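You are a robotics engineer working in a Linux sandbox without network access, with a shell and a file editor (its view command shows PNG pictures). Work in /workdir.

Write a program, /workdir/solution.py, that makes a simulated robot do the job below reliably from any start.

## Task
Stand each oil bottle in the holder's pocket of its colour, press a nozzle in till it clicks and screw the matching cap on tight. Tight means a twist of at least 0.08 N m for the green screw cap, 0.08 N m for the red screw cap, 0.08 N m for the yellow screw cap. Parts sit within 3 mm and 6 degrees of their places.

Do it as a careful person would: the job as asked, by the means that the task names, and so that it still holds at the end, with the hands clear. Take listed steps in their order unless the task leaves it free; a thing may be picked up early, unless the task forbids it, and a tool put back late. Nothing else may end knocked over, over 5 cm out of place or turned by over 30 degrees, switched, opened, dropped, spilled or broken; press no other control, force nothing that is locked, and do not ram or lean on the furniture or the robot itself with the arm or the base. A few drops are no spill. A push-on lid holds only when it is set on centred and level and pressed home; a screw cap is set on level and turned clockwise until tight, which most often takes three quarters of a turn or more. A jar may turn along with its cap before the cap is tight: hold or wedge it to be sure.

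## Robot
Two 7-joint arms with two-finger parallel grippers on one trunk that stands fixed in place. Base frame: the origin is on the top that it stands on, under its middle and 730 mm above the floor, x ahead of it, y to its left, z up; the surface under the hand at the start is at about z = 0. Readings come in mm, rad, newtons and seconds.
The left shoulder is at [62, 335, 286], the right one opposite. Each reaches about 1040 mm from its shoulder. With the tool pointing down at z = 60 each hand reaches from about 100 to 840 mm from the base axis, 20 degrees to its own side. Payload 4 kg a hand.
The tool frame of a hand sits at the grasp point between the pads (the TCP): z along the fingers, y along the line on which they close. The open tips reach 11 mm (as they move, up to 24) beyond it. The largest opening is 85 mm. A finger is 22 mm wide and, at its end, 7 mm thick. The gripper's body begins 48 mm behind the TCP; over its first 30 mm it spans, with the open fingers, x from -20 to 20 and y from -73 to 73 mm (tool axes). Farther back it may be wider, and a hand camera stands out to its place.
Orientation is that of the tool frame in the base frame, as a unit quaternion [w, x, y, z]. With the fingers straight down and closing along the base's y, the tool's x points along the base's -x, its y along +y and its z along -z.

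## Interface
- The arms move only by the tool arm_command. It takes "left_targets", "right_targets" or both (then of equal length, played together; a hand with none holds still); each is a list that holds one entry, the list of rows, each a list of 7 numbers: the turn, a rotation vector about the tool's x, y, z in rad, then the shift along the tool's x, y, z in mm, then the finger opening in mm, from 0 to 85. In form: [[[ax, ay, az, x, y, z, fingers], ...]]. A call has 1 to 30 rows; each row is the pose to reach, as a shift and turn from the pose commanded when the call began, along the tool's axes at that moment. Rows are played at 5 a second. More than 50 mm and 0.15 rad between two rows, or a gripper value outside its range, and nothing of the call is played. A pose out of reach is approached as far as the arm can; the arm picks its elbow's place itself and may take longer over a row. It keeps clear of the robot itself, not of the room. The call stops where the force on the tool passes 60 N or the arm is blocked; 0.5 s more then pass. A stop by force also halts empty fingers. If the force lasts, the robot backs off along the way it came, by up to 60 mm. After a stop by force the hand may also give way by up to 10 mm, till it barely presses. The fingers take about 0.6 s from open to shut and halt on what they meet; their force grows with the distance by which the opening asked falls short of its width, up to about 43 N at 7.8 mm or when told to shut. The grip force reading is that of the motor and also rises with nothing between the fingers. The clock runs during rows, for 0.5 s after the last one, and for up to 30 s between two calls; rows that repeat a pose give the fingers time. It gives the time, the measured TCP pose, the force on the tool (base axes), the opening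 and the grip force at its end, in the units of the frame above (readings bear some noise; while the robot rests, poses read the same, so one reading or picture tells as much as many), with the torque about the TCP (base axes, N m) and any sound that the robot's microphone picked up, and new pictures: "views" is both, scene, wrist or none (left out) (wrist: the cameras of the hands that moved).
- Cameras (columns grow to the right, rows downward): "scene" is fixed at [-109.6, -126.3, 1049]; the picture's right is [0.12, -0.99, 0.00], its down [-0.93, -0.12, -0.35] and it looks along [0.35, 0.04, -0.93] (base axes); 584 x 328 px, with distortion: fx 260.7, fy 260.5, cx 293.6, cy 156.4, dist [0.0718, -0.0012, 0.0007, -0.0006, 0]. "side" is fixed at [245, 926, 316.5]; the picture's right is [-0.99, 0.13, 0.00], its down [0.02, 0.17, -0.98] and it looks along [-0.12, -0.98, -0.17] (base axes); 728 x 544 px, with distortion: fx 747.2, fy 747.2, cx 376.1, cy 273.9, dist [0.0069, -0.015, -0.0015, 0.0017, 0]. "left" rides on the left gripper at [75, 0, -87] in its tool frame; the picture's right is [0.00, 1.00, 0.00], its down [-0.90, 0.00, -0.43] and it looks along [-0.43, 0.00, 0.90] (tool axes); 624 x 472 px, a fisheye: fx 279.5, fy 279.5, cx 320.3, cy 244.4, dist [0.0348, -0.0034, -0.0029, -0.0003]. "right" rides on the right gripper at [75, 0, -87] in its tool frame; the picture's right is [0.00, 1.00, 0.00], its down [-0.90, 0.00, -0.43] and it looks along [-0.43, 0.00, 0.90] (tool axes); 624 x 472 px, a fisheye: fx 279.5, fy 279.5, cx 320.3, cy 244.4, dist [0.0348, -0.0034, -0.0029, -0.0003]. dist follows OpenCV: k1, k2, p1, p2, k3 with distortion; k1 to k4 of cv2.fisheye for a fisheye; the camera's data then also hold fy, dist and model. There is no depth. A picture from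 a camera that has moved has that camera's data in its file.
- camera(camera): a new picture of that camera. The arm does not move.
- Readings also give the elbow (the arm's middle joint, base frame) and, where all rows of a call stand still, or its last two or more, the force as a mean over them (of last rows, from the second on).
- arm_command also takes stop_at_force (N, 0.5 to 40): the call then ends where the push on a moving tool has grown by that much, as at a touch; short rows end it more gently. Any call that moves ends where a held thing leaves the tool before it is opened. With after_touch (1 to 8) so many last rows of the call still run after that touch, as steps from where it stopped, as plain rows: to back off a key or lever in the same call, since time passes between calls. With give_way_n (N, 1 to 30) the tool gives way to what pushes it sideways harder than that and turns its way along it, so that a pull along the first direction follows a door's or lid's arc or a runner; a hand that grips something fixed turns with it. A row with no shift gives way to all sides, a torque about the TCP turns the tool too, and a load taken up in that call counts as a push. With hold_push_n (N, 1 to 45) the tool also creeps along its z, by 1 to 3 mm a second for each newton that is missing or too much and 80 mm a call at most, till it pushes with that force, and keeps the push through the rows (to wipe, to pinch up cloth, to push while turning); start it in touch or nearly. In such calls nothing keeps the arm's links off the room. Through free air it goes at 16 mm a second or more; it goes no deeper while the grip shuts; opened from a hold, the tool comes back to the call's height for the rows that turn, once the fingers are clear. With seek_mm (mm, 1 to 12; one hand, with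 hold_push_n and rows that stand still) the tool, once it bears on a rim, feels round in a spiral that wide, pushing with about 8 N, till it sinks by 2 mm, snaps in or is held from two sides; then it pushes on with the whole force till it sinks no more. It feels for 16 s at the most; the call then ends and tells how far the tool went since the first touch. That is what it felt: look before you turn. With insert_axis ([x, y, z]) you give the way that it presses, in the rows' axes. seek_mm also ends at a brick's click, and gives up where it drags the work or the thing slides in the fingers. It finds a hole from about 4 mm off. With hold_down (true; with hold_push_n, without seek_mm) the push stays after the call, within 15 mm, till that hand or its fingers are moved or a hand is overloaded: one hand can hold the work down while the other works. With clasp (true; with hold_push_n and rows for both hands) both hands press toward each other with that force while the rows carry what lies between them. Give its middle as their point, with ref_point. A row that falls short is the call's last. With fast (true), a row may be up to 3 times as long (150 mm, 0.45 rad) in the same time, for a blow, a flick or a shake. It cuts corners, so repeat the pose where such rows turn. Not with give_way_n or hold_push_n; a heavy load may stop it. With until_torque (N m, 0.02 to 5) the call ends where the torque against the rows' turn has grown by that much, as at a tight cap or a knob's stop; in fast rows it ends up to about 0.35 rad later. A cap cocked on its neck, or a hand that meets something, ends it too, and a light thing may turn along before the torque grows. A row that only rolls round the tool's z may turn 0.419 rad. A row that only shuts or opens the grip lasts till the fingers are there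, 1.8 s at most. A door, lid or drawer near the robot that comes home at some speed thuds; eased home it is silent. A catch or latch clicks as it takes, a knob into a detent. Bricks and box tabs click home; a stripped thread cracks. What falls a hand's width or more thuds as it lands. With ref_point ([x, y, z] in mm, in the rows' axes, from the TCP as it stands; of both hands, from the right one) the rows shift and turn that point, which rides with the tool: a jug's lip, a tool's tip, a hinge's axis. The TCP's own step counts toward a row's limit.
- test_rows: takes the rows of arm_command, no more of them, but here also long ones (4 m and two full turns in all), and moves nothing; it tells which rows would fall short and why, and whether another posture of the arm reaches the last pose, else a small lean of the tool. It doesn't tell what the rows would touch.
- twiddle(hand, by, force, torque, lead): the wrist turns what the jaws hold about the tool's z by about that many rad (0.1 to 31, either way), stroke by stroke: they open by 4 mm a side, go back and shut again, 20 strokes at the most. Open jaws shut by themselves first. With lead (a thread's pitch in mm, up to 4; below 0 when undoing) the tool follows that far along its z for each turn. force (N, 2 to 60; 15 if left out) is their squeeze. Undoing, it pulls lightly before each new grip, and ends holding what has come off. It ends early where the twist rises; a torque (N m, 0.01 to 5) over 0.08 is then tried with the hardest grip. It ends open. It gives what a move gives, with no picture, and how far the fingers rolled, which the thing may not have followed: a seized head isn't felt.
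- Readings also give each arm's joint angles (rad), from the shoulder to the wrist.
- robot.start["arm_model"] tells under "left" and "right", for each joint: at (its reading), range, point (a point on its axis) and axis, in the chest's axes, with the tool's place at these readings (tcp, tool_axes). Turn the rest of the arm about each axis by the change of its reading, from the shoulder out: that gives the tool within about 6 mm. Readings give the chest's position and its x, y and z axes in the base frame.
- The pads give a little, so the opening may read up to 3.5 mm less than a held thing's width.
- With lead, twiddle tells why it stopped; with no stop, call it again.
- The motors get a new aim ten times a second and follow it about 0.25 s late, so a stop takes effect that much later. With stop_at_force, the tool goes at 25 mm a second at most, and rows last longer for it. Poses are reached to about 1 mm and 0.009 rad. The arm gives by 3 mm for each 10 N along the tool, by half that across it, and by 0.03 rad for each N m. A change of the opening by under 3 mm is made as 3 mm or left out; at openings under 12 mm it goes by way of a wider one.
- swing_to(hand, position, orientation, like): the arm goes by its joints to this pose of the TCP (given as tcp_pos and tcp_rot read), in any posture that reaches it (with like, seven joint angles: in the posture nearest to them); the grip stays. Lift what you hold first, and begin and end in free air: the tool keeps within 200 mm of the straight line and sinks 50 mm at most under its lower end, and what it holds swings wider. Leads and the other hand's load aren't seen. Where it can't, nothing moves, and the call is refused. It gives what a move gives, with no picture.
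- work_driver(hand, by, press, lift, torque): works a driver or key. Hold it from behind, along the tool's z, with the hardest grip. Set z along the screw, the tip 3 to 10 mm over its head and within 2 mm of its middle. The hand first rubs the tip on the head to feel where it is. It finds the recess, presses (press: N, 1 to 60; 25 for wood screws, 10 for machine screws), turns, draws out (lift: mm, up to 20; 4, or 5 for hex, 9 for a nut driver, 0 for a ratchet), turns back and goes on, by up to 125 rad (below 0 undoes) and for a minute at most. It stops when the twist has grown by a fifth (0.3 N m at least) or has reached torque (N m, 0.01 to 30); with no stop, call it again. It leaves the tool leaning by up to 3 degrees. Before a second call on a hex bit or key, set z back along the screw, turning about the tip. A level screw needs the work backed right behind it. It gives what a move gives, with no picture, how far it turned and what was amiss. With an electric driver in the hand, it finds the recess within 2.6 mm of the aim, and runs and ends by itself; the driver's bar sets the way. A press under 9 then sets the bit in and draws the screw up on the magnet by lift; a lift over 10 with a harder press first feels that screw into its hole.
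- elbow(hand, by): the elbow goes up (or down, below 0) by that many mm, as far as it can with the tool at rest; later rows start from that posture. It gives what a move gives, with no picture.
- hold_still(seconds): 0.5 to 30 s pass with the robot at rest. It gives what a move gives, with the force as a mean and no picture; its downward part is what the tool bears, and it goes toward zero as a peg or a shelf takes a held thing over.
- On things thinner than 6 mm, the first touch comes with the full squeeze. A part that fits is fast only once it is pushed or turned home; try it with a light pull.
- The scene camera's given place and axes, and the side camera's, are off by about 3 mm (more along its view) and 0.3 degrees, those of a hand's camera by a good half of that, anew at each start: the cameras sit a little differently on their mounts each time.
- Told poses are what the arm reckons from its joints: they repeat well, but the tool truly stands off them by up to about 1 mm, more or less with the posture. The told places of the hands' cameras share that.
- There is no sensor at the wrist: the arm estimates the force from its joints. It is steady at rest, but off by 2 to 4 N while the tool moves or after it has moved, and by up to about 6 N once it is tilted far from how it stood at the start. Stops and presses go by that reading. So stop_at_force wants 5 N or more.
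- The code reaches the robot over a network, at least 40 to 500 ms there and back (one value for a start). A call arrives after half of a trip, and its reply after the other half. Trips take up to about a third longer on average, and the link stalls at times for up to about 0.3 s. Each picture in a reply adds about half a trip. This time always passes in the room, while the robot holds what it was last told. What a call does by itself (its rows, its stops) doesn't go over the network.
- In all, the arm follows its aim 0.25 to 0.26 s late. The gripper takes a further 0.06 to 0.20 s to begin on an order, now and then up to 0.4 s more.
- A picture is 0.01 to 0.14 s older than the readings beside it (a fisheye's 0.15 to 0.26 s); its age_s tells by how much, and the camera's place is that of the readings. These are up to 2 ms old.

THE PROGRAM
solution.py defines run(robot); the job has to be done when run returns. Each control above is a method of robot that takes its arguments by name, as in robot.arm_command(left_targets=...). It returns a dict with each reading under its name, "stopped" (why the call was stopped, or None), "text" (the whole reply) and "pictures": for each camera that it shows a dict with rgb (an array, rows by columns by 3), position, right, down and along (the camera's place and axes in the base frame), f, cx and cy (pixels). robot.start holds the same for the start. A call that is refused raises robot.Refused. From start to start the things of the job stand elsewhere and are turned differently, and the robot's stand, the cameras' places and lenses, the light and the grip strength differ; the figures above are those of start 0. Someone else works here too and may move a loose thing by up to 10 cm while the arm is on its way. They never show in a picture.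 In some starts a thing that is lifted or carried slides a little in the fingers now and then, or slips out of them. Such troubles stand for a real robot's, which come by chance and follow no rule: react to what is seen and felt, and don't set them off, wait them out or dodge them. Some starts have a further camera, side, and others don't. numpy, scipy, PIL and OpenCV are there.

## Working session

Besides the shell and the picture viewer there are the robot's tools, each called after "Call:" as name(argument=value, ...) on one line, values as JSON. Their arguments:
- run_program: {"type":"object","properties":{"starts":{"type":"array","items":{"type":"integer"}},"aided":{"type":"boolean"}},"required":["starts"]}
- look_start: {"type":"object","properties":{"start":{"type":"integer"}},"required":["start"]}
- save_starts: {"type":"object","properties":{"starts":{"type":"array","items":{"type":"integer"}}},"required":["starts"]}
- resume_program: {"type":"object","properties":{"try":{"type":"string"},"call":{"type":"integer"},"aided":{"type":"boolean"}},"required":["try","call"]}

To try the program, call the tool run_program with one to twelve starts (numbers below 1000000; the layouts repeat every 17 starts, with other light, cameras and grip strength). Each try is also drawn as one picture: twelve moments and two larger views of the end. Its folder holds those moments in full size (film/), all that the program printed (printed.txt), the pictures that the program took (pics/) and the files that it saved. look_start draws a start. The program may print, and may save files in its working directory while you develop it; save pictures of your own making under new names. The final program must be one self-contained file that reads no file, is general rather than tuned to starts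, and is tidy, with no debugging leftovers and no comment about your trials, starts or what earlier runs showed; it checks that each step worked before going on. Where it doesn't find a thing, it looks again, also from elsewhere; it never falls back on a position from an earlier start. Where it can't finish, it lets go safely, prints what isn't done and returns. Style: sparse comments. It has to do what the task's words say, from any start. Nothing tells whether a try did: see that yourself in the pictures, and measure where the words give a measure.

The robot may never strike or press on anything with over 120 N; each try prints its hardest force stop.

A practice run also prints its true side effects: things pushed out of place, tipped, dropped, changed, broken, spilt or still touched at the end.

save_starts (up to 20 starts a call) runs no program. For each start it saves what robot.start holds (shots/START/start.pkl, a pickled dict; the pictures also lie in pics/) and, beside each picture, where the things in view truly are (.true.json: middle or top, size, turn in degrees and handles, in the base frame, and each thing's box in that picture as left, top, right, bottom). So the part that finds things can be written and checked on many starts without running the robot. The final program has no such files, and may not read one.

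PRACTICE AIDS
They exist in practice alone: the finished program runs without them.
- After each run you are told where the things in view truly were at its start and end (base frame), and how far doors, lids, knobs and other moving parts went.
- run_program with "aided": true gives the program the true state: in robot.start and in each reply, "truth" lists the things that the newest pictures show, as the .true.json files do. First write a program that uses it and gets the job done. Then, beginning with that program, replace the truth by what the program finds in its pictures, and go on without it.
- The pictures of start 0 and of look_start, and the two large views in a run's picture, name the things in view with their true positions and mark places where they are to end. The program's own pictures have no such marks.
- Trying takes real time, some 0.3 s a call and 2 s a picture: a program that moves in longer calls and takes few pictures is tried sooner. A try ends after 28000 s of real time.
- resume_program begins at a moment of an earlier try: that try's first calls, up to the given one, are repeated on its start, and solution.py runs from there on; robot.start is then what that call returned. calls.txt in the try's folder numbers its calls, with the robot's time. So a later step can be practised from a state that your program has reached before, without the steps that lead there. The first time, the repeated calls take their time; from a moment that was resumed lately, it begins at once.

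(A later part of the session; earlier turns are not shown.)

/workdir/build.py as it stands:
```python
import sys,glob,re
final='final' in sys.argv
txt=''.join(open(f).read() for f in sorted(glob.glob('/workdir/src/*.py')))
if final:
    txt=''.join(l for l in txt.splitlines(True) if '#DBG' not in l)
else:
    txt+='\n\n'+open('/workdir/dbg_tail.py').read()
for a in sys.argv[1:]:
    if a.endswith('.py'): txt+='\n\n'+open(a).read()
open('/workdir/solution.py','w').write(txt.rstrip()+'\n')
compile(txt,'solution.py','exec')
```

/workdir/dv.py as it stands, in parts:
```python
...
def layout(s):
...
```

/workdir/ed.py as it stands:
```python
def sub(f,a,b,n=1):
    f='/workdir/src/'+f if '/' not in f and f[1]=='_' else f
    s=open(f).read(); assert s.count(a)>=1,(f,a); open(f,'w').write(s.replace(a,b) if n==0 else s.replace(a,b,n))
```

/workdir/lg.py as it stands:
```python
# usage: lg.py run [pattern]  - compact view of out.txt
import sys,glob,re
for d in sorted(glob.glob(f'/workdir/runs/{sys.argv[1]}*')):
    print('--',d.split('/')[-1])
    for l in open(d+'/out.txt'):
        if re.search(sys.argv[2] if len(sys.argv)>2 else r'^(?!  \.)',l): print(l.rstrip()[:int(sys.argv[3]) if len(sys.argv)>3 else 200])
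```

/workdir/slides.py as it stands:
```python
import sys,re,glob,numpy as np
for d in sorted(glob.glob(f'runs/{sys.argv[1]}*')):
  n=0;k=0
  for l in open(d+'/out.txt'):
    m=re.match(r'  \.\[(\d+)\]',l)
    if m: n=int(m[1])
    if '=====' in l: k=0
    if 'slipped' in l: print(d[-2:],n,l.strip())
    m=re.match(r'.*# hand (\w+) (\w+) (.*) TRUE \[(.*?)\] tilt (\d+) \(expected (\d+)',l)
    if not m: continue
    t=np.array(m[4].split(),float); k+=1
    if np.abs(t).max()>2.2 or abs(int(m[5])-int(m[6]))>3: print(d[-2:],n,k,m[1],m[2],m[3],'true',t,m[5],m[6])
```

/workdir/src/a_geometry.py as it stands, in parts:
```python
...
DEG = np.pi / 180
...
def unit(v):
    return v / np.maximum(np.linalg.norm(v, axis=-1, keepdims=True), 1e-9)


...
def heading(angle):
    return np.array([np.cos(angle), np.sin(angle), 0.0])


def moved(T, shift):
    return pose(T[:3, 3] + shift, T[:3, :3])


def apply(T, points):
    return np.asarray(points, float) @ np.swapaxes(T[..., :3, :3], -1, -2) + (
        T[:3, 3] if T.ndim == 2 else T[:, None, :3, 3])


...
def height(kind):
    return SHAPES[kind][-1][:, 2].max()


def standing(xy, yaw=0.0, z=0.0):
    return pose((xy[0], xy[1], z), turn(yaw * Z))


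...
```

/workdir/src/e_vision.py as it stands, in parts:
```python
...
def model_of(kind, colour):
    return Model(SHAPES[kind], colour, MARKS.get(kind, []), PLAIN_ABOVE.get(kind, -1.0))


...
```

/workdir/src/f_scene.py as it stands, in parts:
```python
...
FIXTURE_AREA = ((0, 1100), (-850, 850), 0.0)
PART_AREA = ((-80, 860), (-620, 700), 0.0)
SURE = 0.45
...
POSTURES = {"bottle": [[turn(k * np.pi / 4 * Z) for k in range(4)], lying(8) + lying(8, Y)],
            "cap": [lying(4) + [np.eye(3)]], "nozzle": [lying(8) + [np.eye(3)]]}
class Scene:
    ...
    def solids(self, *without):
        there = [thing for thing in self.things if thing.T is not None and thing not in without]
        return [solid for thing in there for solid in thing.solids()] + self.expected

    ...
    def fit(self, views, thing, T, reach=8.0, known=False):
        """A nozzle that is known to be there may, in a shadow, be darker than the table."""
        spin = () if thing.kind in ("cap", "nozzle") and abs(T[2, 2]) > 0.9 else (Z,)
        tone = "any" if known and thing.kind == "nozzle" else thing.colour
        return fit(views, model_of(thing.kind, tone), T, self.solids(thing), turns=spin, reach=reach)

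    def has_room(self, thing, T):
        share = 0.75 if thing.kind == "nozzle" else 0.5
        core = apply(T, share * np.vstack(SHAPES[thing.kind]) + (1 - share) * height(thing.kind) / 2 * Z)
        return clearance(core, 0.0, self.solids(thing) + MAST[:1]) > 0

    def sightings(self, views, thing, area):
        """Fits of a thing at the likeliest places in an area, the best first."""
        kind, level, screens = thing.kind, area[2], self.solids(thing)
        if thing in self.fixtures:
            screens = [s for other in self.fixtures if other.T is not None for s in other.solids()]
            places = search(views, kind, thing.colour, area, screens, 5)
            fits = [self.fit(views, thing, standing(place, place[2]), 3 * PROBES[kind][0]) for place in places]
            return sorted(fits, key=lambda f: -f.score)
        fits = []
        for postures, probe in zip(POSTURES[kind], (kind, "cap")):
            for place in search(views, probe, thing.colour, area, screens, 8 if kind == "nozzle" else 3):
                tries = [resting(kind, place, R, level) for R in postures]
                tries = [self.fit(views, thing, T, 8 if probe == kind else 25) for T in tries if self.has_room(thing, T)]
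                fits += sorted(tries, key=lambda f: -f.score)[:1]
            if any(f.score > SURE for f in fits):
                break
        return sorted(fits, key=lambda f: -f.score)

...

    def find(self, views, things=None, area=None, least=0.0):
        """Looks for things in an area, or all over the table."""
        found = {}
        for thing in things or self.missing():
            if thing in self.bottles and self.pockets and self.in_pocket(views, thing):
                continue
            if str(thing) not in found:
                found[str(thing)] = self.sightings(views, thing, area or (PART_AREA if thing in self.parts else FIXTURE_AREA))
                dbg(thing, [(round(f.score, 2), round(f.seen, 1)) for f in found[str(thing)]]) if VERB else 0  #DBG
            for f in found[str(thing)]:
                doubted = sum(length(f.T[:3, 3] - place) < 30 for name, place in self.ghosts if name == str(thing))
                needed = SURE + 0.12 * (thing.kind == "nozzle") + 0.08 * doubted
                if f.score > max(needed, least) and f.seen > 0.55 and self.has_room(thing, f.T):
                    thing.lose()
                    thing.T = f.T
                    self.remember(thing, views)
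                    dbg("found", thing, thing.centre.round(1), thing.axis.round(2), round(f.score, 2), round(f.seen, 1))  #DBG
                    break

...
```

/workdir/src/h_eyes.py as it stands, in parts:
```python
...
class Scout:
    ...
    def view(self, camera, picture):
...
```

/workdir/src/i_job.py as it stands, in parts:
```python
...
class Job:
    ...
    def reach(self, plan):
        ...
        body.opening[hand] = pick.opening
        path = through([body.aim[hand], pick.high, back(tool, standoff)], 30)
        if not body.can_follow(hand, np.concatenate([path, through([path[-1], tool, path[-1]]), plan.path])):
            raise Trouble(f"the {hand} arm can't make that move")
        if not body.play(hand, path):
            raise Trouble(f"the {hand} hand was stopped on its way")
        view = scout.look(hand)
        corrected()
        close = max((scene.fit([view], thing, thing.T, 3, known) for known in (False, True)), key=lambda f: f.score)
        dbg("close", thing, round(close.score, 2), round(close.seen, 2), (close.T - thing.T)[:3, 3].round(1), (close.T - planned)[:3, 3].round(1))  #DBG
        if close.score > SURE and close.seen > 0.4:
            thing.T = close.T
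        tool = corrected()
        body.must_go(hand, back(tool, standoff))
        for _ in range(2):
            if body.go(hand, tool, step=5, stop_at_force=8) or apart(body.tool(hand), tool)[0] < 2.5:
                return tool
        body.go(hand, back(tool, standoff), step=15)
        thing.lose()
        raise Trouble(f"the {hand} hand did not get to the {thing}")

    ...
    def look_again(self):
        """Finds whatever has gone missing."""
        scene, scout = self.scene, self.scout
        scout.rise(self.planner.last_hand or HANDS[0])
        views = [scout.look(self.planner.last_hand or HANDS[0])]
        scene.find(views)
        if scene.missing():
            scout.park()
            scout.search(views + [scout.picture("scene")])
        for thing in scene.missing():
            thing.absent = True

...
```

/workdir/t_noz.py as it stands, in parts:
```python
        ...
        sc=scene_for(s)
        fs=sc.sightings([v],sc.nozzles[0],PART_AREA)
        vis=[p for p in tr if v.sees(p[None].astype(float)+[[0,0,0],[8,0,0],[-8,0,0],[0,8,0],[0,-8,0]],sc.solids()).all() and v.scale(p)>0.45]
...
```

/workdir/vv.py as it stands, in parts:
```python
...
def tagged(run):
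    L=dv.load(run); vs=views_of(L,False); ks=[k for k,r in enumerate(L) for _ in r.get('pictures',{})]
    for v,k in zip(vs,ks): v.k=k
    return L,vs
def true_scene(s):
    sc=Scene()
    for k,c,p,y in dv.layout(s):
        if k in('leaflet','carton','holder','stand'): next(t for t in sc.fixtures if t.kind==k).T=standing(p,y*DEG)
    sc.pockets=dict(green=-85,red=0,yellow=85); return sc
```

View /workdir/v/a.png

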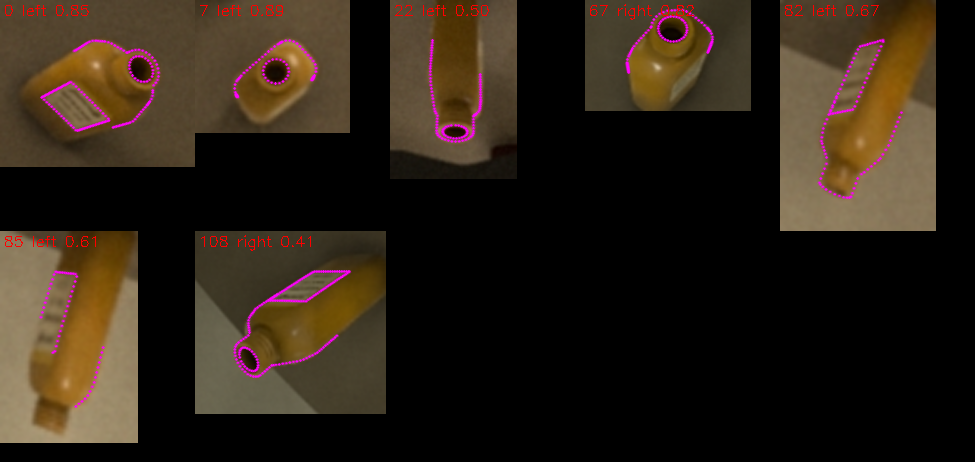

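```bash
cd /workdir && cat > rg.py <<'E'
# usage: rg.py run first last [width]
import sys,glob,re
d=glob.glob(f'/workdir/runs/{sys.argv[1]}*')[0]; n=0
for l in open(d+'/out.txt'):
    m=re.match(r'  \.\[(\d+)\]',l)
    if m: n=int(m[1])
    if int(sys.argv[2])<=n<=int(sys.argv[3]): print(l.rstrip()[:int(sys.argv[4]) if len(sys.argv)>4 else 160])
E
python3 rg.py 017_start56 200 212; python3 rg.py 017_start49 30 48; grep -h "# close" runs/017*/out.txt | python3 -c "
import sys,re,numpy as np
R=[]
for l in sys.stdin:
    m=re.match(r'.*close (\w+) (\w+) (\S+) (\S+) \[(.*?)\] \[(.*?)\]',l); d=np.array(m[5].split(),float); e=np.array(m[6].split(),float)
    if np.linalg.norm(d)>1.6 or float(m[3])<.55: print(l.strip())"
```

```text
  .[200] t391.9 swing_to left  p[162.0, -271.7, 208.7] tilt45 F[5.3, -0.8, 5.1] w30.4/0.1 dq 0.16
  .[203] t395.5 arm_command left  p[160.8, -271.0, 65.0] tilt45 F[5.5, 1.0, 4.7] w40.3/0.0
  # close white nozzle 0.85 1.0 [-0.3 -0.4  0. ] [-1.6 -0.6  0. ]
  .[206] t397.8 arm_command left  p[159.9, -271.1, 64.9] tilt45 F[5.5, 0.1, 5.4] w40.3/0.0
  .[207] t400.6 arm_command left {'stop_at_force': 8} p[155.0, -310.7, 26.3] tilt45 F[6.2, -0.5, 4.2] w40.3/0.1
  .[208] t402.0 arm_command left  p[155.0, -310.6, 26.4] tilt45 F[6.1, -0.5, 4.5] w18.9/8.8
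  .[209] t403.4 arm_command left  p[155.0, -310.6, 26.4] tilt45 F[6.3, -0.2, 4.6] w18.9/16.9
  # width 18.9 22.0
  # hand white nozzle fit [-6.9 -0.  10.3] -12.5 0.64 0.81 TRUE [ 3.  -0.1 -3.6] tilt 90 (expected 90)
  .[212] t406.2 arm_command left  p[162.1, -271.3, 66.5] tilt45 F[6.1, -0.7, 3.9] w18.9/16.7
  # hand white nozzle - TRUE [ 3.5 -1.1 -4. ] tilt 90 (expected 90)
  .[31] t76.8 swing_to right  p[335.6, -98.8, 204.9] tilt15 F[-0.2, 2.5, 2.7] w85.1/0.1 dq 0.05
  .[34] t82.2 arm_command right  p[335.0, -99.0, 78.4] tilt15 F[-0.6, 0.7, 0.7] w64.0/0.1
  # close green cap 0.73 1.0 [ 0.4 -0.   0. ] [ 0.8 -0.2  0. ]
  .[37] t84.9 arm_command right  p[336.4, -99.2, 79.0] tilt15 F[-0.5, 0.6, 0.7] w64.0/0.0
  .[38] t87.7 arm_command right {'stop_at_force': 8} p[321.7, -97.4, 25.7] tilt15 F[-1.8, -0.7, 1.9] w64.0/0.1
  .[39] t89.1 arm_command right  p[321.7, -97.2, 25.7] tilt15 F[-1.7, -0.6, 1.9] w43.2/0.1
  .[40] t90.3 arm_command right  p[321.6, -97.2, 25.8] tilt15 F[-1.8, -0.7, 2.0] w41.2/16.7
  .[41] t91.5 arm_command right  p[321.7, -97.2, 25.8] tilt15 F[-1.8, -0.7, 2.1] w41.2/22.4
  # width 41.2 46.0
  # hand green cap fit [ 5.8  0.  -2.7] -42.4 0.36 0.64 TRUE [ 6.9 -0.5  1.9] tilt 90 (expected 90)
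  .[44] t94.4 arm_command right  p[335.7, -99.1, 79.6] tilt15 F[1.2, 0.7, 1.5] w41.2/22.4
  # hand green cap - TRUE [ 6.9 -0.6  1.7] tilt 90 (expected 90)
  .[45] t97.6 arm_command right  p[325.7, 180.0, 41.2] tilt15 F[-0.3, -0.9, 0.9] w41.2/22.5
  # hand green cap - TRUE [ 7.  -0.8  1.3] tilt 90 (expected 90)
  # hand green cap fit [5.9 0.  0.3] -101.5 0.38 0.81 TRUE [ 6.8 -0.2  1.9] tilt 90 (expected 90)
  .[48] t100.5 arm_command right {'stop_at_force': 6} p[325.6, 179.6, 25.7] tilt15 F[-1.5, -0.1, 3.7] w41.2/23.0
  # lower -0.2
# close white nozzle 0.9 1.0 [ 4.2 -1.4  0. ] [ 4.7 -2.5  0. ]
# close yellow cap 0.88 1.0 [2.7 0.5 0. ] [3.1 0.3 0. ]
```

```bash
cd /workdir && python3 lg.py 017_start55 '' 150 | grep -B7 -A7 -E "^(swing_to was|no clear way)"; python3 lg.py 017_start47 '' 150 | grep -B7 -A2 -E "^the yellow cap is not"
```

```text
  .[326] t780.4 arm_command left  p[209.0, -137.1, 27.8] tilt40 F[0.0, -0.2, -2.0] w40.0/0.1
  .[327] t782.0 arm_command left  p[243.3, -127.6, 67.6] tilt40 F[0.2, -1.0, -3.3] w40.0/0.0
  # ===== red cap left to red bottle tilts 50 40
  .[330] t786.1 arm_command left  p[242.6, -127.8, 203.9] tilt40 F[0.8, -1.2, -2.5] w40.0/0.0
  .[331] t790.1 swing_to left  p[91.9, 30.9, 301.6] tilt33 F[-0.4, -0.4, 0.1] w40.0/0.0 dq 0.04
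  .[332] t792.4 swing_to left  p[147.1, -33.2, 274.4] tilt38 F[-1.7, 0.8, 1.8] w40.0/0.0 dq 0.00
  .[333] t794.6 swing_to left  p[145.6, -156.9, 276.5] tilt50 F[-1.8, 2.8, 3.2] w40.0/0.1 dq 0.01
swing_to was refused: it found no way there; nothing moved; trying again
  # ===== red cap left to red bottle tilts 50 40
no clear way for the left arm; trying again
  # ===== red cap left to red bottle tilts 30 60
  .[334] t797.8 swing_to left  p[163.7, -151.7, 209.0] tilt30 F[-2.2, 1.2, 3.0] w40.0/0.1 dq 0.00
  .[337] t802.4 arm_command left  p[164.0, -152.0, 75.7] tilt30 F[-1.6, 0.9, 2.5] w46.0/0.0
  # close red cap 0.88 1.0 [-0.  -0.2  0. ] [-0.2 -0.2  0. ]
  .[340] t805.6 arm_command left  p[163.9, -151.9, 76.1] tilt30 F[-1.5, 1.2, 2.3] w46.0/0.0
  .[341] t808.5 arm_command left {'stop_at_force': 8} p[189.8, -144.8, 28.4] tilt30 F[-1.8, 0.8, 2.5] w46.0/0.1
  .[342] t810.3 arm_command left  p[189.9, -144.8, 28.2] tilt30 F[-1.8, 0.9, 2.5] w27.6/20.1
  .[264] t526.1 arm_command right  p[260.3, 264.8, 189.4] tilt0 F[2.3, 0.0, -1.0] w0.0/24.7
  .[265] t527.9 arm_command right {'stop_at_force': 6} p[260.6, 265.0, 173.6] tilt0 F[-0.3, -0.6, 2.1] w0.0/32.8 stopped in row 6 (right hand): the fo
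  # lower 0.1
  .[266] t529.1 arm_command right  p[260.6, 265.6, 199.1] tilt0 F[0.1, -1.7, -0.7] w0.0/24.5
  # ===== yellow cap right to yellow bottle tilts 25 70
  .[267] t531.5 swing_to right  p[177.8, 105.0, 211.4] tilt12 F[0.2, 1.7, -0.6] w0.0/24.6 dq 0.03
  .[268] t533.6 swing_to right  p[82.3, -80.9, 215.5] tilt25 F[-0.6, -0.4, 1.8] w0.0/24.3 dq 0.06
the yellow cap is not as it was; trying again
  # ===== yellow cap left to yellow bottle tilts 33 60
  .[271] t537.7 swing_to right  p[268.5, -141.3, 270.4] tilt17 F[-1.4, -0.8, 0.6] w0.0/24.5 dq 0.03
  .[272] t540.2 swing_to right  p[361.9, -327.3, 335.0] tilt9 F[-0.7, 0.4, -0.6] w0.0/24.4 dq 0.07
  .[273] t542.8 swing_to right  p[294.8, -530.6, 405.7] tilt0 F[0.8, -1.6, 0.0] w0.0/24.4 dq 0.38
  .[274] t545.6 swing_to left  p[406.8, 302.9, 351.7] tilt12 F[1.5, -1.4, -1.6] w30.4/0.0 dq 0.04
  .[275] t548.5 swing_to left  p[305.9, 43.8, 287.5] tilt23 F[1.0, -0.8, -0.3] w30.4/0.0 dq 0.03
  .[276] t551.4 swing_to left  p[29.8, -64.7, 215.3] tilt33 F[0.3, -2.0, -1.5] w30.4/0.0 dq 0.04
  .[279] t555.1 arm_command left  p[31.2, -133.2, 77.6] tilt33 F[-1.0, -1.1, -0.8] w46.4/0.1
the yellow cap is not as it was; trying again
  # ===== yellow cap left to yellow bottle tilts 25 70
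  .[282] t558.7 arm_command left  p[31.3, -66.9, 211.2] tilt33 F[-1.4, -1.1, -2.0] w46.4/0.2
```

```bash
cd /workdir && python3 - <<'E'
from ed import sub
f='f_scene.py'
sub(f,'''        """A nozzle that is known to be there may, in a shadow, be darker than the table."""
        spin = () if thing.kind in ("cap", "nozzle") and abs(T[2, 2]) > 0.9 else (Z,)
        tone = "any" if known and thing.kind == "nozzle" else thing.colour
        return fit(views, model_of(thing.kind, tone), T, self.solids(thing), turns=spin, reach=reach)
''','''        """Fits a thing by its colour or, where it is known to be there, by any edges if these do better."""
        spin = () if thing.kind in ("cap", "nozzle") and abs(T[2, 2]) > 0.9 else (Z,)
        fits = [fit(views, model_of(thing.kind, tone), T, self.solids(thing), turns=spin, reach=reach)
                for tone in (thing.colour, "any")[:1 + known]]
        return max(fits, key=lambda f: f.score)
''')
sub(f,'''    def sightings(self, views, thing, area):''','''    def sightings(self, views, thing, area, thorough):''')
sub(f,'''        for postures, probe in zip(POSTURES[kind], (kind, "cap")):''','''        for postures, probe in zip(POSTURES[kind], (kind, "cap")[:1 + thorough]):''')
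sub(f,'''                fits += sorted(tries, key=lambda f: -f.score)[:1]
''','''                tries = [f for f in tries if probe == kind or f.seen > 1.3 and f.score > SURE + 0.05]
                fits += sorted(tries, key=lambda f: -f.score)[:1]
''')
sub(f,'''    def find(self, views, things=None, area=None, least=0.0):
        """Looks for things in an area, or all over the table."""''','''    def find(self, views, things=None, area=None, least=0.0, thorough=False):
        """Looks for things in an area, or all over the table; if thorough, also for bottles that have fallen."""''')
sub(f,'''            if str(thing) not in found:
                found[str(thing)] = self.sightings(views, thing, area or (PART_AREA if thing in self.parts else FIXTURE_AREA))
''','''            if thing in self.caps and self.bottles[self.caps.index(thing)] in self.missing() and not thorough:
                continue
            if str(thing) not in found:
                whole = PART_AREA if thing in self.parts else FIXTURE_AREA
                found[str(thing)] = self.sightings(views, thing, area or whole, thorough)
''')
sub('h_eyes.py','''            scene.find(views)
            missing = scene.missing()''','''            scene.find(views, thorough=look > 2)
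            missing = scene.missing()''')
sub('i_job.py','''        close = max((scene.fit([view], thing, thing.T, 3, known) for known in (False, True)), key=lambda f: f.score)
''','''        close = scene.fit([view], thing, thing.T, 3, True)
''')
sub('i_job.py','''            thing.T = close.T
''','''            ray = unit(thing.centre - view.eye)
            unsure = (apply(close.T, Z * height(thing.kind) / 2) - thing.centre) @ ray
            thing.T = moved(close.T, -unsure * ray * (1, 1, 0))
''')
E
sed -i 's/sc.sightings(\[v\],sc.nozzles\[0\],PART_AREA)/sc.sightings([v],sc.nozzles[0],PART_AREA,False)/' t_noz.py
cat > t_any.py <<'E'
# how does the 'any' tone score for bottles/caps: at the true pose and at empty places
exec(open('vv.py').read())
from collections import defaultdict
S=defaultdict(list); rng=np.random.default_rng(0)
for run in sys.argv[1:]:
    s=int(run.split('start')[1]); L,vs=tagged(run); sc=true_scene(s)
    end=next((k for k,r in enumerate(L) if r.get('call')=='arm_command' and r['left_gripper_force']+r['right_gripper_force']>12),len(L))
    for k,c,p,y in dv.layout(s):
        if k=='bottle': next(t for t in sc.bottles if t.colour==c).T=standing(p,y*DEG)
    for v in [v for v in vs if v.k<end and v.name!='side' and v.k>0]:
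        for b in sc.bottles:
            f=sc.fit([v],b,b.T,2)
            if f.seen>0.7:
                S['true colour'].append(f.score); S['true known'].append(sc.fit([v],b,b.T,2,True).score)
                T=moved(b.T,rng.uniform(25,90)*heading(rng.uniform(0,7)))
                g=sc.fit([v],b,T,2,True)
                if g.seen>0.7 and sc.has_room(b,T): S['moved known'].append(g.score)
for k,v in S.items(): print(k,len(v),np.percentile(v,(0,3,10,50,90,97,100)))
E
python3 t_any.py $(cd runs; ls -d 017*)
```

```text
true colour 137 [0.32 0.43 0.61 0.77 0.84 0.87 0.92]
true known 137 [0.32 0.43 0.65 0.78 0.85 0.89 0.92]
moved known 94 [0.   0.   0.   0.07 0.19 0.24 0.39]
```

```bash
cd /workdir && python3 - <<'E'
from ed import sub
f='f_scene.py'
sub(f,'''                tries = [f for f in tries if probe == kind or f.seen > 1.3 and f.score > SURE + 0.05]
''','')
sub(f,'''                if f.score > max(needed, least) and f.seen > 0.55 and self.has_room(thing, f.T):''','''                # From one side alone, a standing bottle and a fallen one can look alike.
                twice = thing in self.bottles and (f.T[2, 2] < 0.5 or thing.T is None and thing.last is not None)
                if f.score > max(needed, least) and f.seen > (1.3 if twice else 0.55) and self.has_room(thing, f.T):''')
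E
python3 build.py
```

```text
(no output)
```

Call:
run_program(starts=[41,58,59,60,61,62,63,64,65,66,67,68], aided=true)

```text
start 41: the program ran to its end; ended at 1119 s after 494 calls; force stops 0; side effects: none; picture: runs/018_start41/film.png
truly, at the start (base frame, mm): amla oil bottle middle [337.0, 370.0, 59.0], turned 113.0 degrees; hibiscus oil bottle middle [349.0, 216.0, 59.0], turned 103.0 degrees; sesame oil bottle middle [173.0, 304.0, 59.0], turned 143.0 degrees; white nozzle middle [369.0, 291.0, 9.0], turned 29.0 degrees; green screw cap middle [195.0, 197.0, 14.0], turned -135.0 degrees; white nozzle middle [168.0, 81.0, 9.0], turned 69.0 degrees; red screw cap middle [371.0, 47.0, 14.0], turned 69.0 degrees; white nozzle middle [198.0, 6.0, 9.0], turned 26.0 degrees; yellow screw cap middle [395.0, 133.0, 14.0], turned 50.0 degrees; nozzle stand middle [305.0, -85.0, 7.0], turned -90.0 degrees; leaflet middle [543.0, 240.0, 133.0], turned -92.0 degrees
truly, at the end (base frame, mm): amla oil bottle middle [260.0, 265.0, 67.0], turned 89.0 degrees; hibiscus oil bottle middle [260.0, 180.0, 67.0], turned -90.0 degrees; sesame oil bottle middle [260.0, 95.0, 67.0], turned 88.0 degrees; white nozzle middle [260.0, 265.0, 132.0], turned -71.0 degrees; green screw cap middle [260.0, 265.0, 130.0], turned -43.0 degrees; white nozzle middle [260.0, 95.0, 132.0], turned 140.0 degrees; red screw cap middle [260.0, 180.0, 130.0], turned -144.0 degrees; white nozzle middle [260.0, 181.0, 132.0], turned -58.0 degrees; yellow screw cap middle [260.0, 95.0, 130.0], turned 143.0 degrees; spare carton middle [350.0, -400.0, 100.0], turned -83.0 degrees
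the green bottle won't go in; trying again | the red bottle slipped out of the right hand; trying again | the yellow bottle slipped out of the right hand; trying again | All three bottles are in place, plugged and capped. | real 1746

start 58: the program ran to its end; ended at 1406 s after 601 calls; force stops 0; side effects: none; picture: runs/018_start58/film.png
truly, at the start (base frame, mm): amla oil bottle middle [337.0, 370.0, 59.0], turned 113.0 degrees; hibiscus oil bottle middle [349.0, 216.0, 59.0], turned 103.0 degrees; sesame oil bottle middle [173.0, 304.0, 59.0], turned 143.0 degrees; white nozzle middle [369.0, 291.0, 9.0], turned 29.0 degrees; green screw cap middle [195.0, 197.0, 14.0], turned -135.0 degrees; white nozzle middle [168.0, 81.0, 9.0], turned 69.0 degrees; red screw cap middle [371.0, 47.0, 14.0], turned 69.0 degrees; white nozzle middle [198.0, 6.0, 9.0], turned 26.0 degrees; yellow screw cap middle [395.0, 133.0, 14.0], turned 50.0 degrees; nozzle stand middle [305.0, -85.0, 7.0], turned -90.0 degrees; leaflet middle [543.0, 240.0, 133.0], turned -92.0 degrees
truly, at the end (base frame, mm): amla oil bottle middle [260.0, 266.0, 67.0], turned 89.0 degrees; hibiscus oil bottle middle [260.0, 181.0, 67.0], turned 88.0 degrees; sesame oil bottle middle [260.0, 96.0, 67.0], turned 90.0 degrees; white nozzle middle [260.0, 181.0, 132.0], turned -13.0 degrees; green screw cap middle [260.0, 266.0, 130.0], turned 44.0 degrees; white nozzle middle [260.0, 266.0, 132.0], turned 36.0 degrees; red screw cap middle [260.0, 181.0, 130.0], turned 28.0 degrees; white nozzle middle [60.0, -8.0, 9.0], turned -82.0 degrees; yellow screw cap middle [395.0, 133.0, 14.0], turned 50.0 degrees; spare carton middle [350.0, -400.0, 100.0], turned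 -83.0 degrees
in | no way to take the white nozzle; trying again | the left hand was stopped with the white nozzle; trying again | the left hand was stopped with the white nozzle; trying again | the left hand was stopped with the white nozzle; trying again | the left hand was stopped with the white nozzle; trying again | the right hand was stopped with the white nozzle; trying again | the right hand was stopped with the white nozzle; trying again | the right hand was stopped with the white nozzle; trying again | Not done: the yellow bottle has no nozzle clicked in; the yellow bottle has no cap screwed tight | real 1971

start 59: the program ran to its end; ended at 1053 s after 441 calls; force stops 0; side effects: none; picture: runs/018_start59/film.png
truly, at the start (base frame, mm): amla oil bottle middle [314.0, 273.0, 59.0], turned -138.0 degrees; hibiscus oil bottle middle [172.0, 328.0, 59.0], turned -151.0 degrees; sesame oil bottle middle [127.0, 188.0, 59.0], turned -80.0 degrees; white nozzle middle [61.0, 68.0, 9.0], turned 59.0 degrees; green screw cap middle [114.0, 107.0, 14.0], turned 67.0 degrees; white nozzle middle [303.0, 188.0, 9.0], turned 76.0 degrees; red screw cap middle [196.0, -71.0, 14.0], turned 154.0 degrees; white nozzle middle [59.0, -182.0, 9.0], turned -156.0 degrees; yellow screw cap middle [308.0, 37.0, 14.0], turned -99.0 degrees; leaflet middle [487.0, 131.0, 133.0], turned -86.0 degrees; nozzle stand middle [255.0, -135.0, 7.0], turned -90.0 degrees
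truly, at the end (base frame, mm): amla oil bottle middle [210.0, 215.0, 67.0], turned -91.0 degrees; hibiscus oil bottle middle [210.0, 130.0, 67.0], turned -91.0 degrees; sesame oil bottle middle [210.0, 45.0, 67.0], turned -92.0 degrees; white nozzle middle [210.0, 131.0, 132.0], turned -74.0 degrees; green screw cap middle [210.0, 215.0, 130.0], turned -167.0 degrees; white nozzle middle [210.0, 45.0, 132.0], turned -36.0 degrees; red screw cap middle [210.0, 130.0, 130.0], turned 167.0 degrees; white nozzle middle [210.0, 215.0, 133.0], turned -64.0 degrees; yellow screw cap middle [210.0, 45.0, 130.0], turned -46.0 degrees; spare carton middle [300.0, -450.0, 100.0], turned -83.0 degrees
the red bottle slipped out of the left hand; trying again | the white nozzle is not as it was; trying again | All three bottles are in place, plugged and capped. | real 1598

start 60: the program ran to its end; ended at 932 s after 402 calls; force stops 0; side effects: none; picture: runs/018_start60/film.png
truly, at the start (base frame, mm): amla oil bottle middle [371.0, -14.0, 59.0], turned -139.0 degrees; hibiscus oil bottle middle [195.0, 82.0, 59.0], turned 29.0 degrees; sesame oil bottle middle [113.0, 47.0, 59.0], turned -25.0 degrees; white nozzle middle [393.0, -77.0, 9.0], turned -58.0 degrees; green screw cap middle [156.0, -344.0, 14.0], turned 93.0 degrees; white nozzle middle [334.0, -156.0, 9.0], turned -54.0 degrees; red screw cap middle [195.0, -230.0, 14.0], turned 121.0 degrees; white nozzle middle [157.0, -116.0, 9.0], turned -12.0 degrees; yellow screw cap middle [145.0, -35.0, 14.0], turned 140.0 degrees; spare carton middle [350.0, -600.0, 100.0], turned -83.0 degrees; leaflet middle [555.0, -32.0, 133.0], turned -86.0 degrees; nozzle stand middle [305.0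, -285.0, 7.0], turned -90.0 degrees
truly, at the end (base frame, mm): amla oil bottle middle [260.0, 65.0, 67.0], turned -91.0 degrees; hibiscus oil bottle middle [260.0, -20.0, 67.0], turned 90.0 degrees; sesame oil bottle middle [260.0, -105.0, 67.0], turned -90.0 degrees; white nozzle middle [260.0, -105.0, 132.0], turned -160.0 degrees; green screw cap middle [260.0, 65.0, 130.0], turned 55.0 degrees; red screw cap middle [260.0, -20.0, 130.0], turned 162.0 degrees; yellow screw cap middle [260.0, -105.0, 130.0], turned -176.0 degrees; spare carton middle [350.0, -600.0, 100.0], turned -83.0 degrees
no clear way for the left arm; trying again | the yellow cap won't go in; trying again | the left arm can't make that move; trying again | the left arm can't make that move; trying again | the left arm can't make that move; trying again | the left arm can't make that move; trying again | All three bottles are in place, plugged and capped. | real 1541

start 61: the program ran to its end; ended at 784 s after 358 calls; force stops 0; side effects: none; picture: runs/018_start61/film.png
truly, at the start (base frame, mm): amla oil bottle middle [82.0, 138.0, 59.0], turned 97.0 degrees; hibiscus oil bottle middle [327.0, 216.0, 59.0], turned 100.0 degrees; sesame oil bottle middle [382.0, 142.0, 59.0], turned -92.0 degrees; white nozzle middle [226.0, -229.0, 9.0], turned -139.0 degrees; green screw cap middle [416.0, -295.0, 14.0], turned 50.0 degrees; white nozzle middle [63.0, -82.0, 9.0], turned 47.0 degrees; red screw cap middle [399.0, -133.0, 14.0], turned -106.0 degrees; white nozzle middle [82.0, -234.0, 9.0], turned -4.0 degrees; yellow screw cap middle [375.0, 29.0, 14.0], turned 62.0 degrees; leaflet middle [555.0, -31.0, 133.0], turned -93.0 degrees; nozzle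 stand middle [305.0, -285.0, 7.0], turned -90.0 degrees
truly, at the end (base frame, mm): amla oil bottle middle [260.0, 65.0, 67.0], turned 87.0 degrees; hibiscus oil bottle middle [260.0, -20.0, 67.0], turned 88.0 degrees; sesame oil bottle middle [260.0, -105.0, 67.0], turned -92.0 degrees; white nozzle middle [260.0, 65.0, 132.0], turned 47.0 degrees; green screw cap middle [260.0, 65.0, 130.0], turned 24.0 degrees; white nozzle middle [260.0, -105.0, 132.0], turned -74.0 degrees; red screw cap middle [260.0, -20.0, 130.0], turned -154.0 degrees; white nozzle middle [260.0, -19.0, 133.0], turned -3.0 degrees; yellow screw cap middle [260.0, -105.0, 130.0], turned 31.0 degrees; spare carton middle [350.0, -600.0, 100.0], turned -83.0 degrees
the white nozzle is not as it was; trying again | no clear way for the left arm; trying again | no clear way for the left arm; trying again | All three bottles are in place, plugged and capped. | real 1200

start 62: the program ran to its end; ended at 839 s after 354 calls; force stops 0; side effects: none; picture: runs/018_start62/film.png
truly, at the start (base frame, mm): amla oil bottle middle [350.0, 486.0, 59.0], turned 90.0 degrees; hibiscus oil bottle middle [183.0, 264.0, 59.0], turned -96.0 degrees; sesame oil bottle middle [327.0, 386.0, 59.0], turned -61.0 degrees; white nozzle middle [376.0, 226.0, 9.0], turned 96.0 degrees; green screw cap middle [39.0, 80.0, 14.0], turned -88.0 degrees; white nozzle middle [170.0, 65.0, 9.0], turned 23.0 degrees; red screw cap middle [434.0, 11.0, 14.0], turned 41.0 degrees; white nozzle middle [309.0, 182.0, 9.0], turned -145.0 degrees; yellow screw cap middle [355.0, 44.0, 14.0], turned -117.0 degrees; nozzle stand middle [305.0, -85.0, 7.0], turned -90.0 degrees; leaflet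 middle [555.0, 279.0, 133.0], turned -82.0 degrees
truly, at the end (base frame, mm): amla oil bottle middle [260.0, 265.0, 67.0], turned 87.0 degrees; hibiscus oil bottle middle [260.0, 180.0, 67.0], turned -91.0 degrees; sesame oil bottle middle [260.0, 96.0, 67.0], turned -91.0 degrees; white nozzle middle [260.0, 265.0, 132.0], turned -51.0 degrees; green screw cap middle [260.0, 265.0, 130.0], turned -154.0 degrees; white nozzle middle [260.0, 95.0, 132.0], turned -163.0 degrees; red screw cap middle [260.0, 180.0, 130.0], turned 13.0 degrees; white nozzle middle [260.0, 180.0, 132.0], turned -44.0 degrees; yellow screw cap middle [260.0, 96.0, 130.0], turned -137.0 degrees; spare carton middle [350.0, -400.0, 100.0], turned -83.0 degrees
the white nozzle is not as it was; trying again | All three bottles are in place, plugged and capped. | real 1272

start 63: the program ran to its end; ended at 222 s after 74 calls; force stops 0; side effects: none; picture: runs/018_start63/film.png
truly, at the start (base frame, mm): amla oil bottle middle [160.0, 98.0, 59.0], turned 91.0 degrees; hibiscus oil bottle middle [220.0, 308.0, 59.0], turned 5.0 degrees; sesame oil bottle middle [277.0, 311.0, 59.0], turned 82.0 degrees; white nozzle middle [329.0, 51.0, 9.0], turned -98.0 degrees; green screw cap middle [167.0, -154.0, 14.0], turned -159.0 degrees; white nozzle middle [272.0, 86.0, 9.0], turned -178.0 degrees; red screw cap middle [280.0, -19.0, 14.0], turned -37.0 degrees; white nozzle middle [414.0, -51.0, 9.0], turned -54.0 degrees; yellow screw cap middle [45.0, -129.0, 14.0], turned 77.0 degrees; leaflet middle [505.0, 228.0, 133.0], turned -89.0 degrees; nozzle stand middle [255.0, -135.0, 7.0], turned -90.0 degrees
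truly, at the end (base frame, mm): amla oil bottle middle [160.0, 98.0, 59.0], turned 91.0 degrees; hibiscus oil bottle middle [220.0, 308.0, 59.0], turned 5.0 degrees; sesame oil bottle middle [277.0, 311.0, 59.0], turned 82.0 degrees; white nozzle middle [329.0, 51.0, 9.0], turned -98.0 degrees; green screw cap middle [167.0, -154.0, 14.0], turned -159.0 degrees; white nozzle middle [272.0, 86.0, 9.0], turned -178.0 degrees; red screw cap middle [280.0, -19.0, 14.0], turned -37.0 degrees; white nozzle middle [414.0, -51.0, 9.0], turned -54.0 degrees; yellow screw cap middle [45.0, -129.0, 14.0], turned 77.0 degrees; spare carton middle [300.0, -450.0, 100.0], turned -83.0 degrees
the holder and its labels were not found | Not done: the green bottle is not in its pocket; the green bottle has no nozzle clicked in; the green bottle has no cap screwed tight; the red bottle is not in its pocket; the red bottle has no nozzle clicked in; the red bottle has no cap screwed tight; the yellow bottle is not in its pocket; the yellow bottle has no nozzle clicked in; the yellow bottle has no cap screwed tight | real 339

start 64: the program ran to its end; ended at 1083 s after 421 calls; force stops 0; side effects: none; picture: runs/018_start64/film.png
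truly, at the start (base frame, mm): amla oil bottle middle [160.0, 368.0, 59.0], turned 5.0 degrees; hibiscus oil bottle middle [74.0, 440.0, 59.0], turned -72.0 degrees; sesame oil bottle middle [354.0, 362.0, 59.0], turned -98.0 degrees; white nozzle middle [343.0, 105.0, 9.0], turned 104.0 degrees; green screw cap middle [197.0, -29.0, 14.0], turned -174.0 degrees; white nozzle middle [332.0, 196.0, 9.0], turned -113.0 degrees; red screw cap middle [184.0, 160.0, 14.0], turned -81.0 degrees; white nozzle middle [92.0, 74.0, 9.0], turned 32.0 degrees; yellow screw cap middle [58.0, -101.0, 14.0], turned -105.0 degrees; nozzle stand middle [305.0, -85.0, 7.0], turned -90.0 degrees; leaflet middle [548.0, 268.0, 133.0], turned -87.0 degrees
truly, at the end (base frame, mm): amla oil bottle middle [260.0, 265.0, 67.0], turned -91.0 degrees; hibiscus oil bottle middle [260.0, 181.0, 67.0], turned -91.0 degrees; sesame oil bottle middle [260.0, 95.0, 67.0], turned -90.0 degrees; white nozzle middle [259.0, 181.0, 133.0], turned -128.0 degrees; green screw cap middle [260.0, 265.0, 130.0], turned -153.0 degrees; white nozzle middle [261.0, 95.0, 133.0], turned -71.0 degrees; red screw cap middle [260.0, 181.0, 130.0], turned 167.0 degrees; yellow screw cap middle [260.0, 95.0, 130.0], turned -42.0 degrees; spare carton middle [350.0, -400.0, 100.0], turned -83.0 degrees
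the white nozzle is not as it was; trying again | All three bottles are in place, plugged and capped. | real 1644

start 65: the program ran to its end; ended at 876 s after 362 calls; force stops 0; side effects: none; picture: runs/018_start65/film.png
truly, at the start (base frame, mm): amla oil bottle middle [286.0, 18.0, 59.0], turned -89.0 degrees; hibiscus oil bottle middle [196.0, 225.0, 59.0], turned 140.0 degrees; sesame oil bottle middle [311.0, 410.0, 59.0], turned 50.0 degrees; white nozzle middle [147.0, -125.0, 9.0], turned 38.0 degrees; green screw cap middle [15.0, -235.0, 14.0], turned -107.0 degrees; white nozzle middle [80.0, -28.0, 9.0], turned 81.0 degrees; red screw cap middle [351.0, -127.0, 14.0], turned 159.0 degrees; white nozzle middle [290.0, -130.0, 9.0], turned -58.0 degrees; yellow screw cap middle [109.0, 25.0, 14.0], turned 127.0 degrees; leaflet middle [443.0, 129.0, 133.0], turned -84.0 degrees; nozzle stand middle [255.0, -235.0, 7.0], turned -90.0 degrees
truly, at the end (base frame, mm): amla oil bottle middle [210.0, 114.0, 67.0], turned -91.0 degrees; hibiscus oil bottle middle [210.0, 30.0, 67.0], turned 89.0 degrees; sesame oil bottle middle [210.0, -56.0, 67.0], turned 88.0 degrees; white nozzle middle [210.0, -56.0, 132.0], turned -109.0 degrees; green screw cap middle [210.0, 114.0, 130.0], turned -122.0 degrees; white nozzle middle [210.0, 30.0, 132.0], turned -148.0 degrees; red screw cap middle [210.0, 30.0, 130.0], turned -48.0 degrees; yellow screw cap middle [210.0, -56.0, 130.0], turned 101.0 degrees; spare carton middle [300.0, -550.0, 100.0], turned -83.0 degrees
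no clear way for the left arm; trying again | All three bottles are in place, plugged and capped. | real 1416

start 66: the program ran to its end; ended at 836 s after 382 calls; force stops 0; side effects: none; picture: runs/018_start66/film.png
truly, at the start (base frame, mm): amla oil bottle middle [157.0, 228.0, 59.0], turned 140.0 degrees; hibiscus oil bottle middle [257.0, 315.0, 59.0], turned -47.0 degrees; sesame oil bottle middle [104.0, 49.0, 59.0], turned -113.0 degrees; white nozzle middle [140.0, -24.0, 9.0], turned 170.0 degrees; green screw cap middle [316.0, -96.0, 14.0], turned 66.0 degrees; white nozzle middle [61.0, -172.0, 9.0], turned 81.0 degrees; red screw cap middle [184.0, -199.0, 14.0], turned 106.0 degrees; white nozzle middle [127.0, -140.0, 9.0], turned 118.0 degrees; yellow screw cap middle [245.0, -216.0, 14.0], turned -5.0 degrees; leaflet middle [497.0, 2.0, 133.0], turned -93.0 degrees; nozzle stand middle [305.0, -285.0, 7.0], turned -90.0 degrees; spare carton middle [350.0, -600.0, 100.0], turned -83.0 degrees
truly, at the end (base frame, mm): amla oil bottle middle [260.0, 65.0, 67.0], turned 89.0 degrees; hibiscus oil bottle middle [260.0, -20.0, 67.0], turned -91.0 degrees; sesame oil bottle middle [260.0, -105.0, 67.0], turned -91.0 degrees; white nozzle middle [260.0, -20.0, 132.0], turned -57.0 degrees; green screw cap middle [260.0, 65.0, 130.0], turned 47.0 degrees; white nozzle middle [260.0, -105.0, 132.0], turned -20.0 degrees; red screw cap middle [260.0, -20.0, 130.0], turned -151.0 degrees; yellow screw cap middle [260.0, -105.0, 130.0], turned 26.0 degrees; spare carton middle [350.0, -600.0, 100.0], turned -83.0 degrees
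All three bottles are in place, plugged and capped. | real 1298

start 67: the program ran to its end; ended at 895 s after 387 calls; force stops 0; side effects: none; picture: runs/018_start67/film.png
truly, at the start (base frame, mm): amla oil bottle middle [241.0, 328.0, 59.0], turned 47.0 degrees; hibiscus oil bottle middle [357.0, 221.0, 59.0], turned -63.0 degrees; sesame oil bottle middle [90.0, 187.0, 59.0], turned -118.0 degrees; white nozzle middle [177.0, -86.0, 9.0], turned -2.0 degrees; green screw cap middle [192.0, -32.0, 14.0], turned -93.0 degrees; white nozzle middle [372.0, -119.0, 9.0], turned 8.0 degrees; red screw cap middle [138.0, -180.0, 14.0], turned 106.0 degrees; white nozzle middle [178.0, 101.0, 9.0], turned -100.0 degrees; yellow screw cap middle [116.0, 98.0, 14.0], turned -100.0 degrees; leaflet middle [542.0, 27.0, 133.0], turned -82.0 degrees; nozzle stand middle [305.0, -185.0, 7.0], turned -90.0 degrees
truly, at the end (base frame, mm): amla oil bottle middle [260.0, 164.0, 67.0], turned 87.0 degrees; hibiscus oil bottle middle [260.0, 80.0, 67.0], turned -91.0 degrees; sesame oil bottle middle [260.0, -6.0, 67.0], turned -91.0 degrees; white nozzle middle [260.0, 79.0, 133.0], turned -147.0 degrees; green screw cap middle [260.0, 164.0, 130.0], turned -55.0 degrees; white nozzle middle [260.0, 164.0, 132.0], turned -66.0 degrees; red screw cap middle [260.0, 80.0, 130.0], turned -136.0 degrees; white nozzle middle [260.0, -6.0, 132.0], turned 162.0 degrees; yellow screw cap middle [260.0, -6.0, 130.0], turned -48.0 degrees; spare carton middle [350.0, -500.0, 100.0], turned -83.0 degrees
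All three bottles are in place, plugged and capped. | real 1483

start 68: the program ran to its end; ended at 1079 s after 447 calls; force stops 0; side effects: none; picture: runs/018_start68/film.png
truly, at the start (base frame, mm): amla oil bottle middle [332.0, 322.0, 59.0], turned 144.0 degrees; hibiscus oil bottle middle [184.0, 268.0, 59.0], turned -3.0 degrees; sesame oil bottle middle [296.0, 65.0, 59.0], turned 18.0 degrees; white nozzle middle [63.0, -244.0, 9.0], turned 95.0 degrees; green screw cap middle [52.0, -82.0, 14.0], turned -163.0 degrees; white nozzle middle [85.0, 61.0, 9.0], turned 142.0 degrees; red screw cap middle [377.0, -260.0, 14.0], turned 72.0 degrees; white nozzle middle [182.0, -147.0, 9.0], turned 169.0 degrees; yellow screw cap middle [87.0, -176.0, 14.0], turned -114.0 degrees; leaflet middle [449.0, -4.0, 133.0], turned -94.0 degrees; nozzle stand middle [255.0, -235.0, 7.0], turned -90.0 degrees; spare carton middle [300.0, -550.0, 100.0], turned -83.0 degrees
truly, at the end (base frame, mm): amla oil bottle middle [210.0, 115.0, 67.0], turned 89.0 degrees; hibiscus oil bottle middle [211.0, 31.0, 67.0], turned -90.0 degrees; sesame oil bottle middle [209.0, -55.0, 67.0], turned 89.0 degrees; white nozzle middle [209.0, -55.0, 132.0], turned 16.0 degrees; green screw cap middle [210.0, 115.0, 130.0], turned 28.0 degrees; white nozzle middle [210.0, 31.0, 132.0], turned 139.0 degrees; red screw cap middle [211.0, 31.0, 130.0], turned -12.0 degrees; white nozzle middle [210.0, 115.0, 132.0], turned 44.0 degrees; yellow screw cap middle [209.0, -55.0, 130.0], turned -150.0 degrees; spare carton middle [300.0, -550.0, 100.0], turned -83.0 degrees
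the green cap won't go in; trying again | All three bottles are in place, plugged and capped. | real 1742
```

```bash
cd /workdir; python3 slides.py 018 | cut -c1-110; python3 lg.py 018_start58 '^(?!  \.)(?!.*# (hand|close|found|doubt|labels))' 110; python3 lg.py 018_start63 '^(?!  \.)' 110
```

```text
41 32 2 green bottle - true [-4.7  0.6 20.7] 0 0
41 33 3 green bottle - true [-4.3  0.2 20.9] 1 0
41 33 4 green bottle fit [-1.4  0.  15.5] 11.8 0.5 1.0 true [-4.2 -0.2 20.4] 1 0
41 68 the red bottle slipped out of the right hand; trying again
41 122 the yellow bottle slipped out of the right hand; trying again
58 110 the white nozzle slipped out of the left hand; trying again
58 206 the white nozzle slipped out of the left hand; trying again
59 81 the red bottle slipped out of the left hand; trying again
66 104 3 red bottle - true [-0.5 -0.1  6. ] 1 0
66 104 4 red bottle fit [-1.4  0.   5.5] -1.5 0.79 1.0 true [-0.4 -0.   6.2] 1 0
-- 018_start58
  # ===== green bottle right to white holder tilts 10 10
  # width 28.0 28.0
  # lower -0.2
  # ===== red bottle right to white holder tilts 0 0
  # width 28.0 28.0
  # lower 3.6
  # ===== yellow bottle right to white holder tilts 20 20
  # width 28.0 28.0
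  # lower -0.0
  # ===== white nozzle right to green bottle tilts 20 70
the white nozzle is not as it was; trying again
  # ===== white nozzle left to green bottle tilts 20 70
  # width 17.9 18.0
the white nozzle slipped out of the left hand; trying again
  # ===== white nozzle left to green bottle tilts 16 80
  # width 17.6 18.0
  # lower 4.8
  # push 6.1 True
  # push 0.0 True
  # ===== white nozzle right to red bottle tilts 20 70
  # width 17.6 18.0
  # lower 5.4
  # push 2.6 False
  # push 4.4 True
  # ===== white nozzle left to yellow bottle tilts 20 70
  # width 17.9 18.0
the white nozzle slipped out of the left hand; trying again
  # ===== red cap left to red bottle tilts 40 50
  # width 28.0 28.0
  # lower 0.4
  # lower 0.4
  # lower -0.1
  # ===== green cap right to None tilts 20 20
  # width 28.0 28.0
  # lower -0.9
  # ===== green cap left to green bottle tilts 30 60
  # width 27.2 28.0
  # lower 0.1
  # lower 0.3
  # lower -0.2
no way to take the white nozzle; trying again
  # ===== white nozzle left to yellow bottle tilts 50 40
  # width 17.6 18.0
  # lower -0.2
the left hand was stopped with the white nozzle; trying again
  # ===== white nozzle left to yellow bottle tilts 50 40
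  # width 17.6 18.0
  # lower 0.3
the left hand was stopped with the white nozzle; trying again
  # ===== white nozzle left to yellow bottle tilts 50 40
  # width 17.6 18.0
  # lower -0.3
the left hand was stopped with the white nozzle; trying again
  # ===== white nozzle left to yellow bottle tilts 50 40
  # width 17.6 18.0
  # lower 0.1
the left hand was stopped with the white nozzle; trying again
  # ===== white nozzle right to yellow bottle tilts 50 40
  # width 17.6 18.0
  # lower 0.1
the right hand was stopped with the white nozzle; trying again
  # ===== white nozzle right to yellow bottle tilts 50 40
  # width 17.6 18.0
  # lower -0.7
the right hand was stopped with the white nozzle; trying again
  # ===== white nozzle right to yellow bottle tilts 50 40
  # width 17.6 18.0
  # lower -0.5
the right hand was stopped with the white nozzle; trying again
Not done: the yellow bottle has no nozzle clicked in; the yellow bottle has no cap screwed tight
-- 018_start63
  # found white leaflet [507.4 227.9 132.5] [0. 0. 1.] 0.94 1.2
  # found wood carton [ 302.9 -445.2  100. ] [0. 0. 1.] 0.69 1.2
  # found white holder [214.7 200.2  20.5] [0. 0. 1.] 0.46 0.7
  # found yellow bottle [278.6 311.4  59. ] [0. 0. 1.] 0.91 1.1
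  # found wood stand [ 256.7 -136.     7. ] [0. 0. 1.] 0.68 1.1
  # found green bottle [160.4  96.6  59. ] [0. 0. 1.] 0.72 1.1
  # found green cap [ 167.4 -154.8   14.1] [0.94 0.34 0.  ] 0.87 0.8
  # found white nozzle [329.8  49.9   9. ] [ 0.99 -0.13  0.  ] 0.97 1.1
  # found white nozzle [416.6 -51.8   9. ] [-0.59  0.8   0.  ] 0.93 1.1
  # found white nozzle [273.1  85.2   9. ] [-0.04  1.    0.  ] 0.92 1.1
  # found yellow cap [  46.3 -125.6   14.1] [-0.26 -0.96  0.  ] 0.76 0.7
  # found red cap [281.5 -20.1  14.1] [-0.8  0.6  0. ] 0.83 2.8
  # labels [[0.0, 0.0, 0.0], [0.0, 0.0, 0.0], [0.0, 0.0, 0.0]]
  # labels [[0.0, 0.4, 0.0], [0.7, 0.0, 0.0], [0.0, 0.0, 0.0]]
  # labels [[0.0, 0.4, 0.0], [0.7, 0.0, 0.0], [0.0, 0.0, 0.0]]
  # labels [[0.0, 0.5, 0.0], [1.5, 0.0, 0.0], [0.0, 0.0, 0.0]]
the holder and its labels were not found
Not done: the green bottle is not in its pocket; the green bottle has no nozzle clicked in; the green bottle h
```

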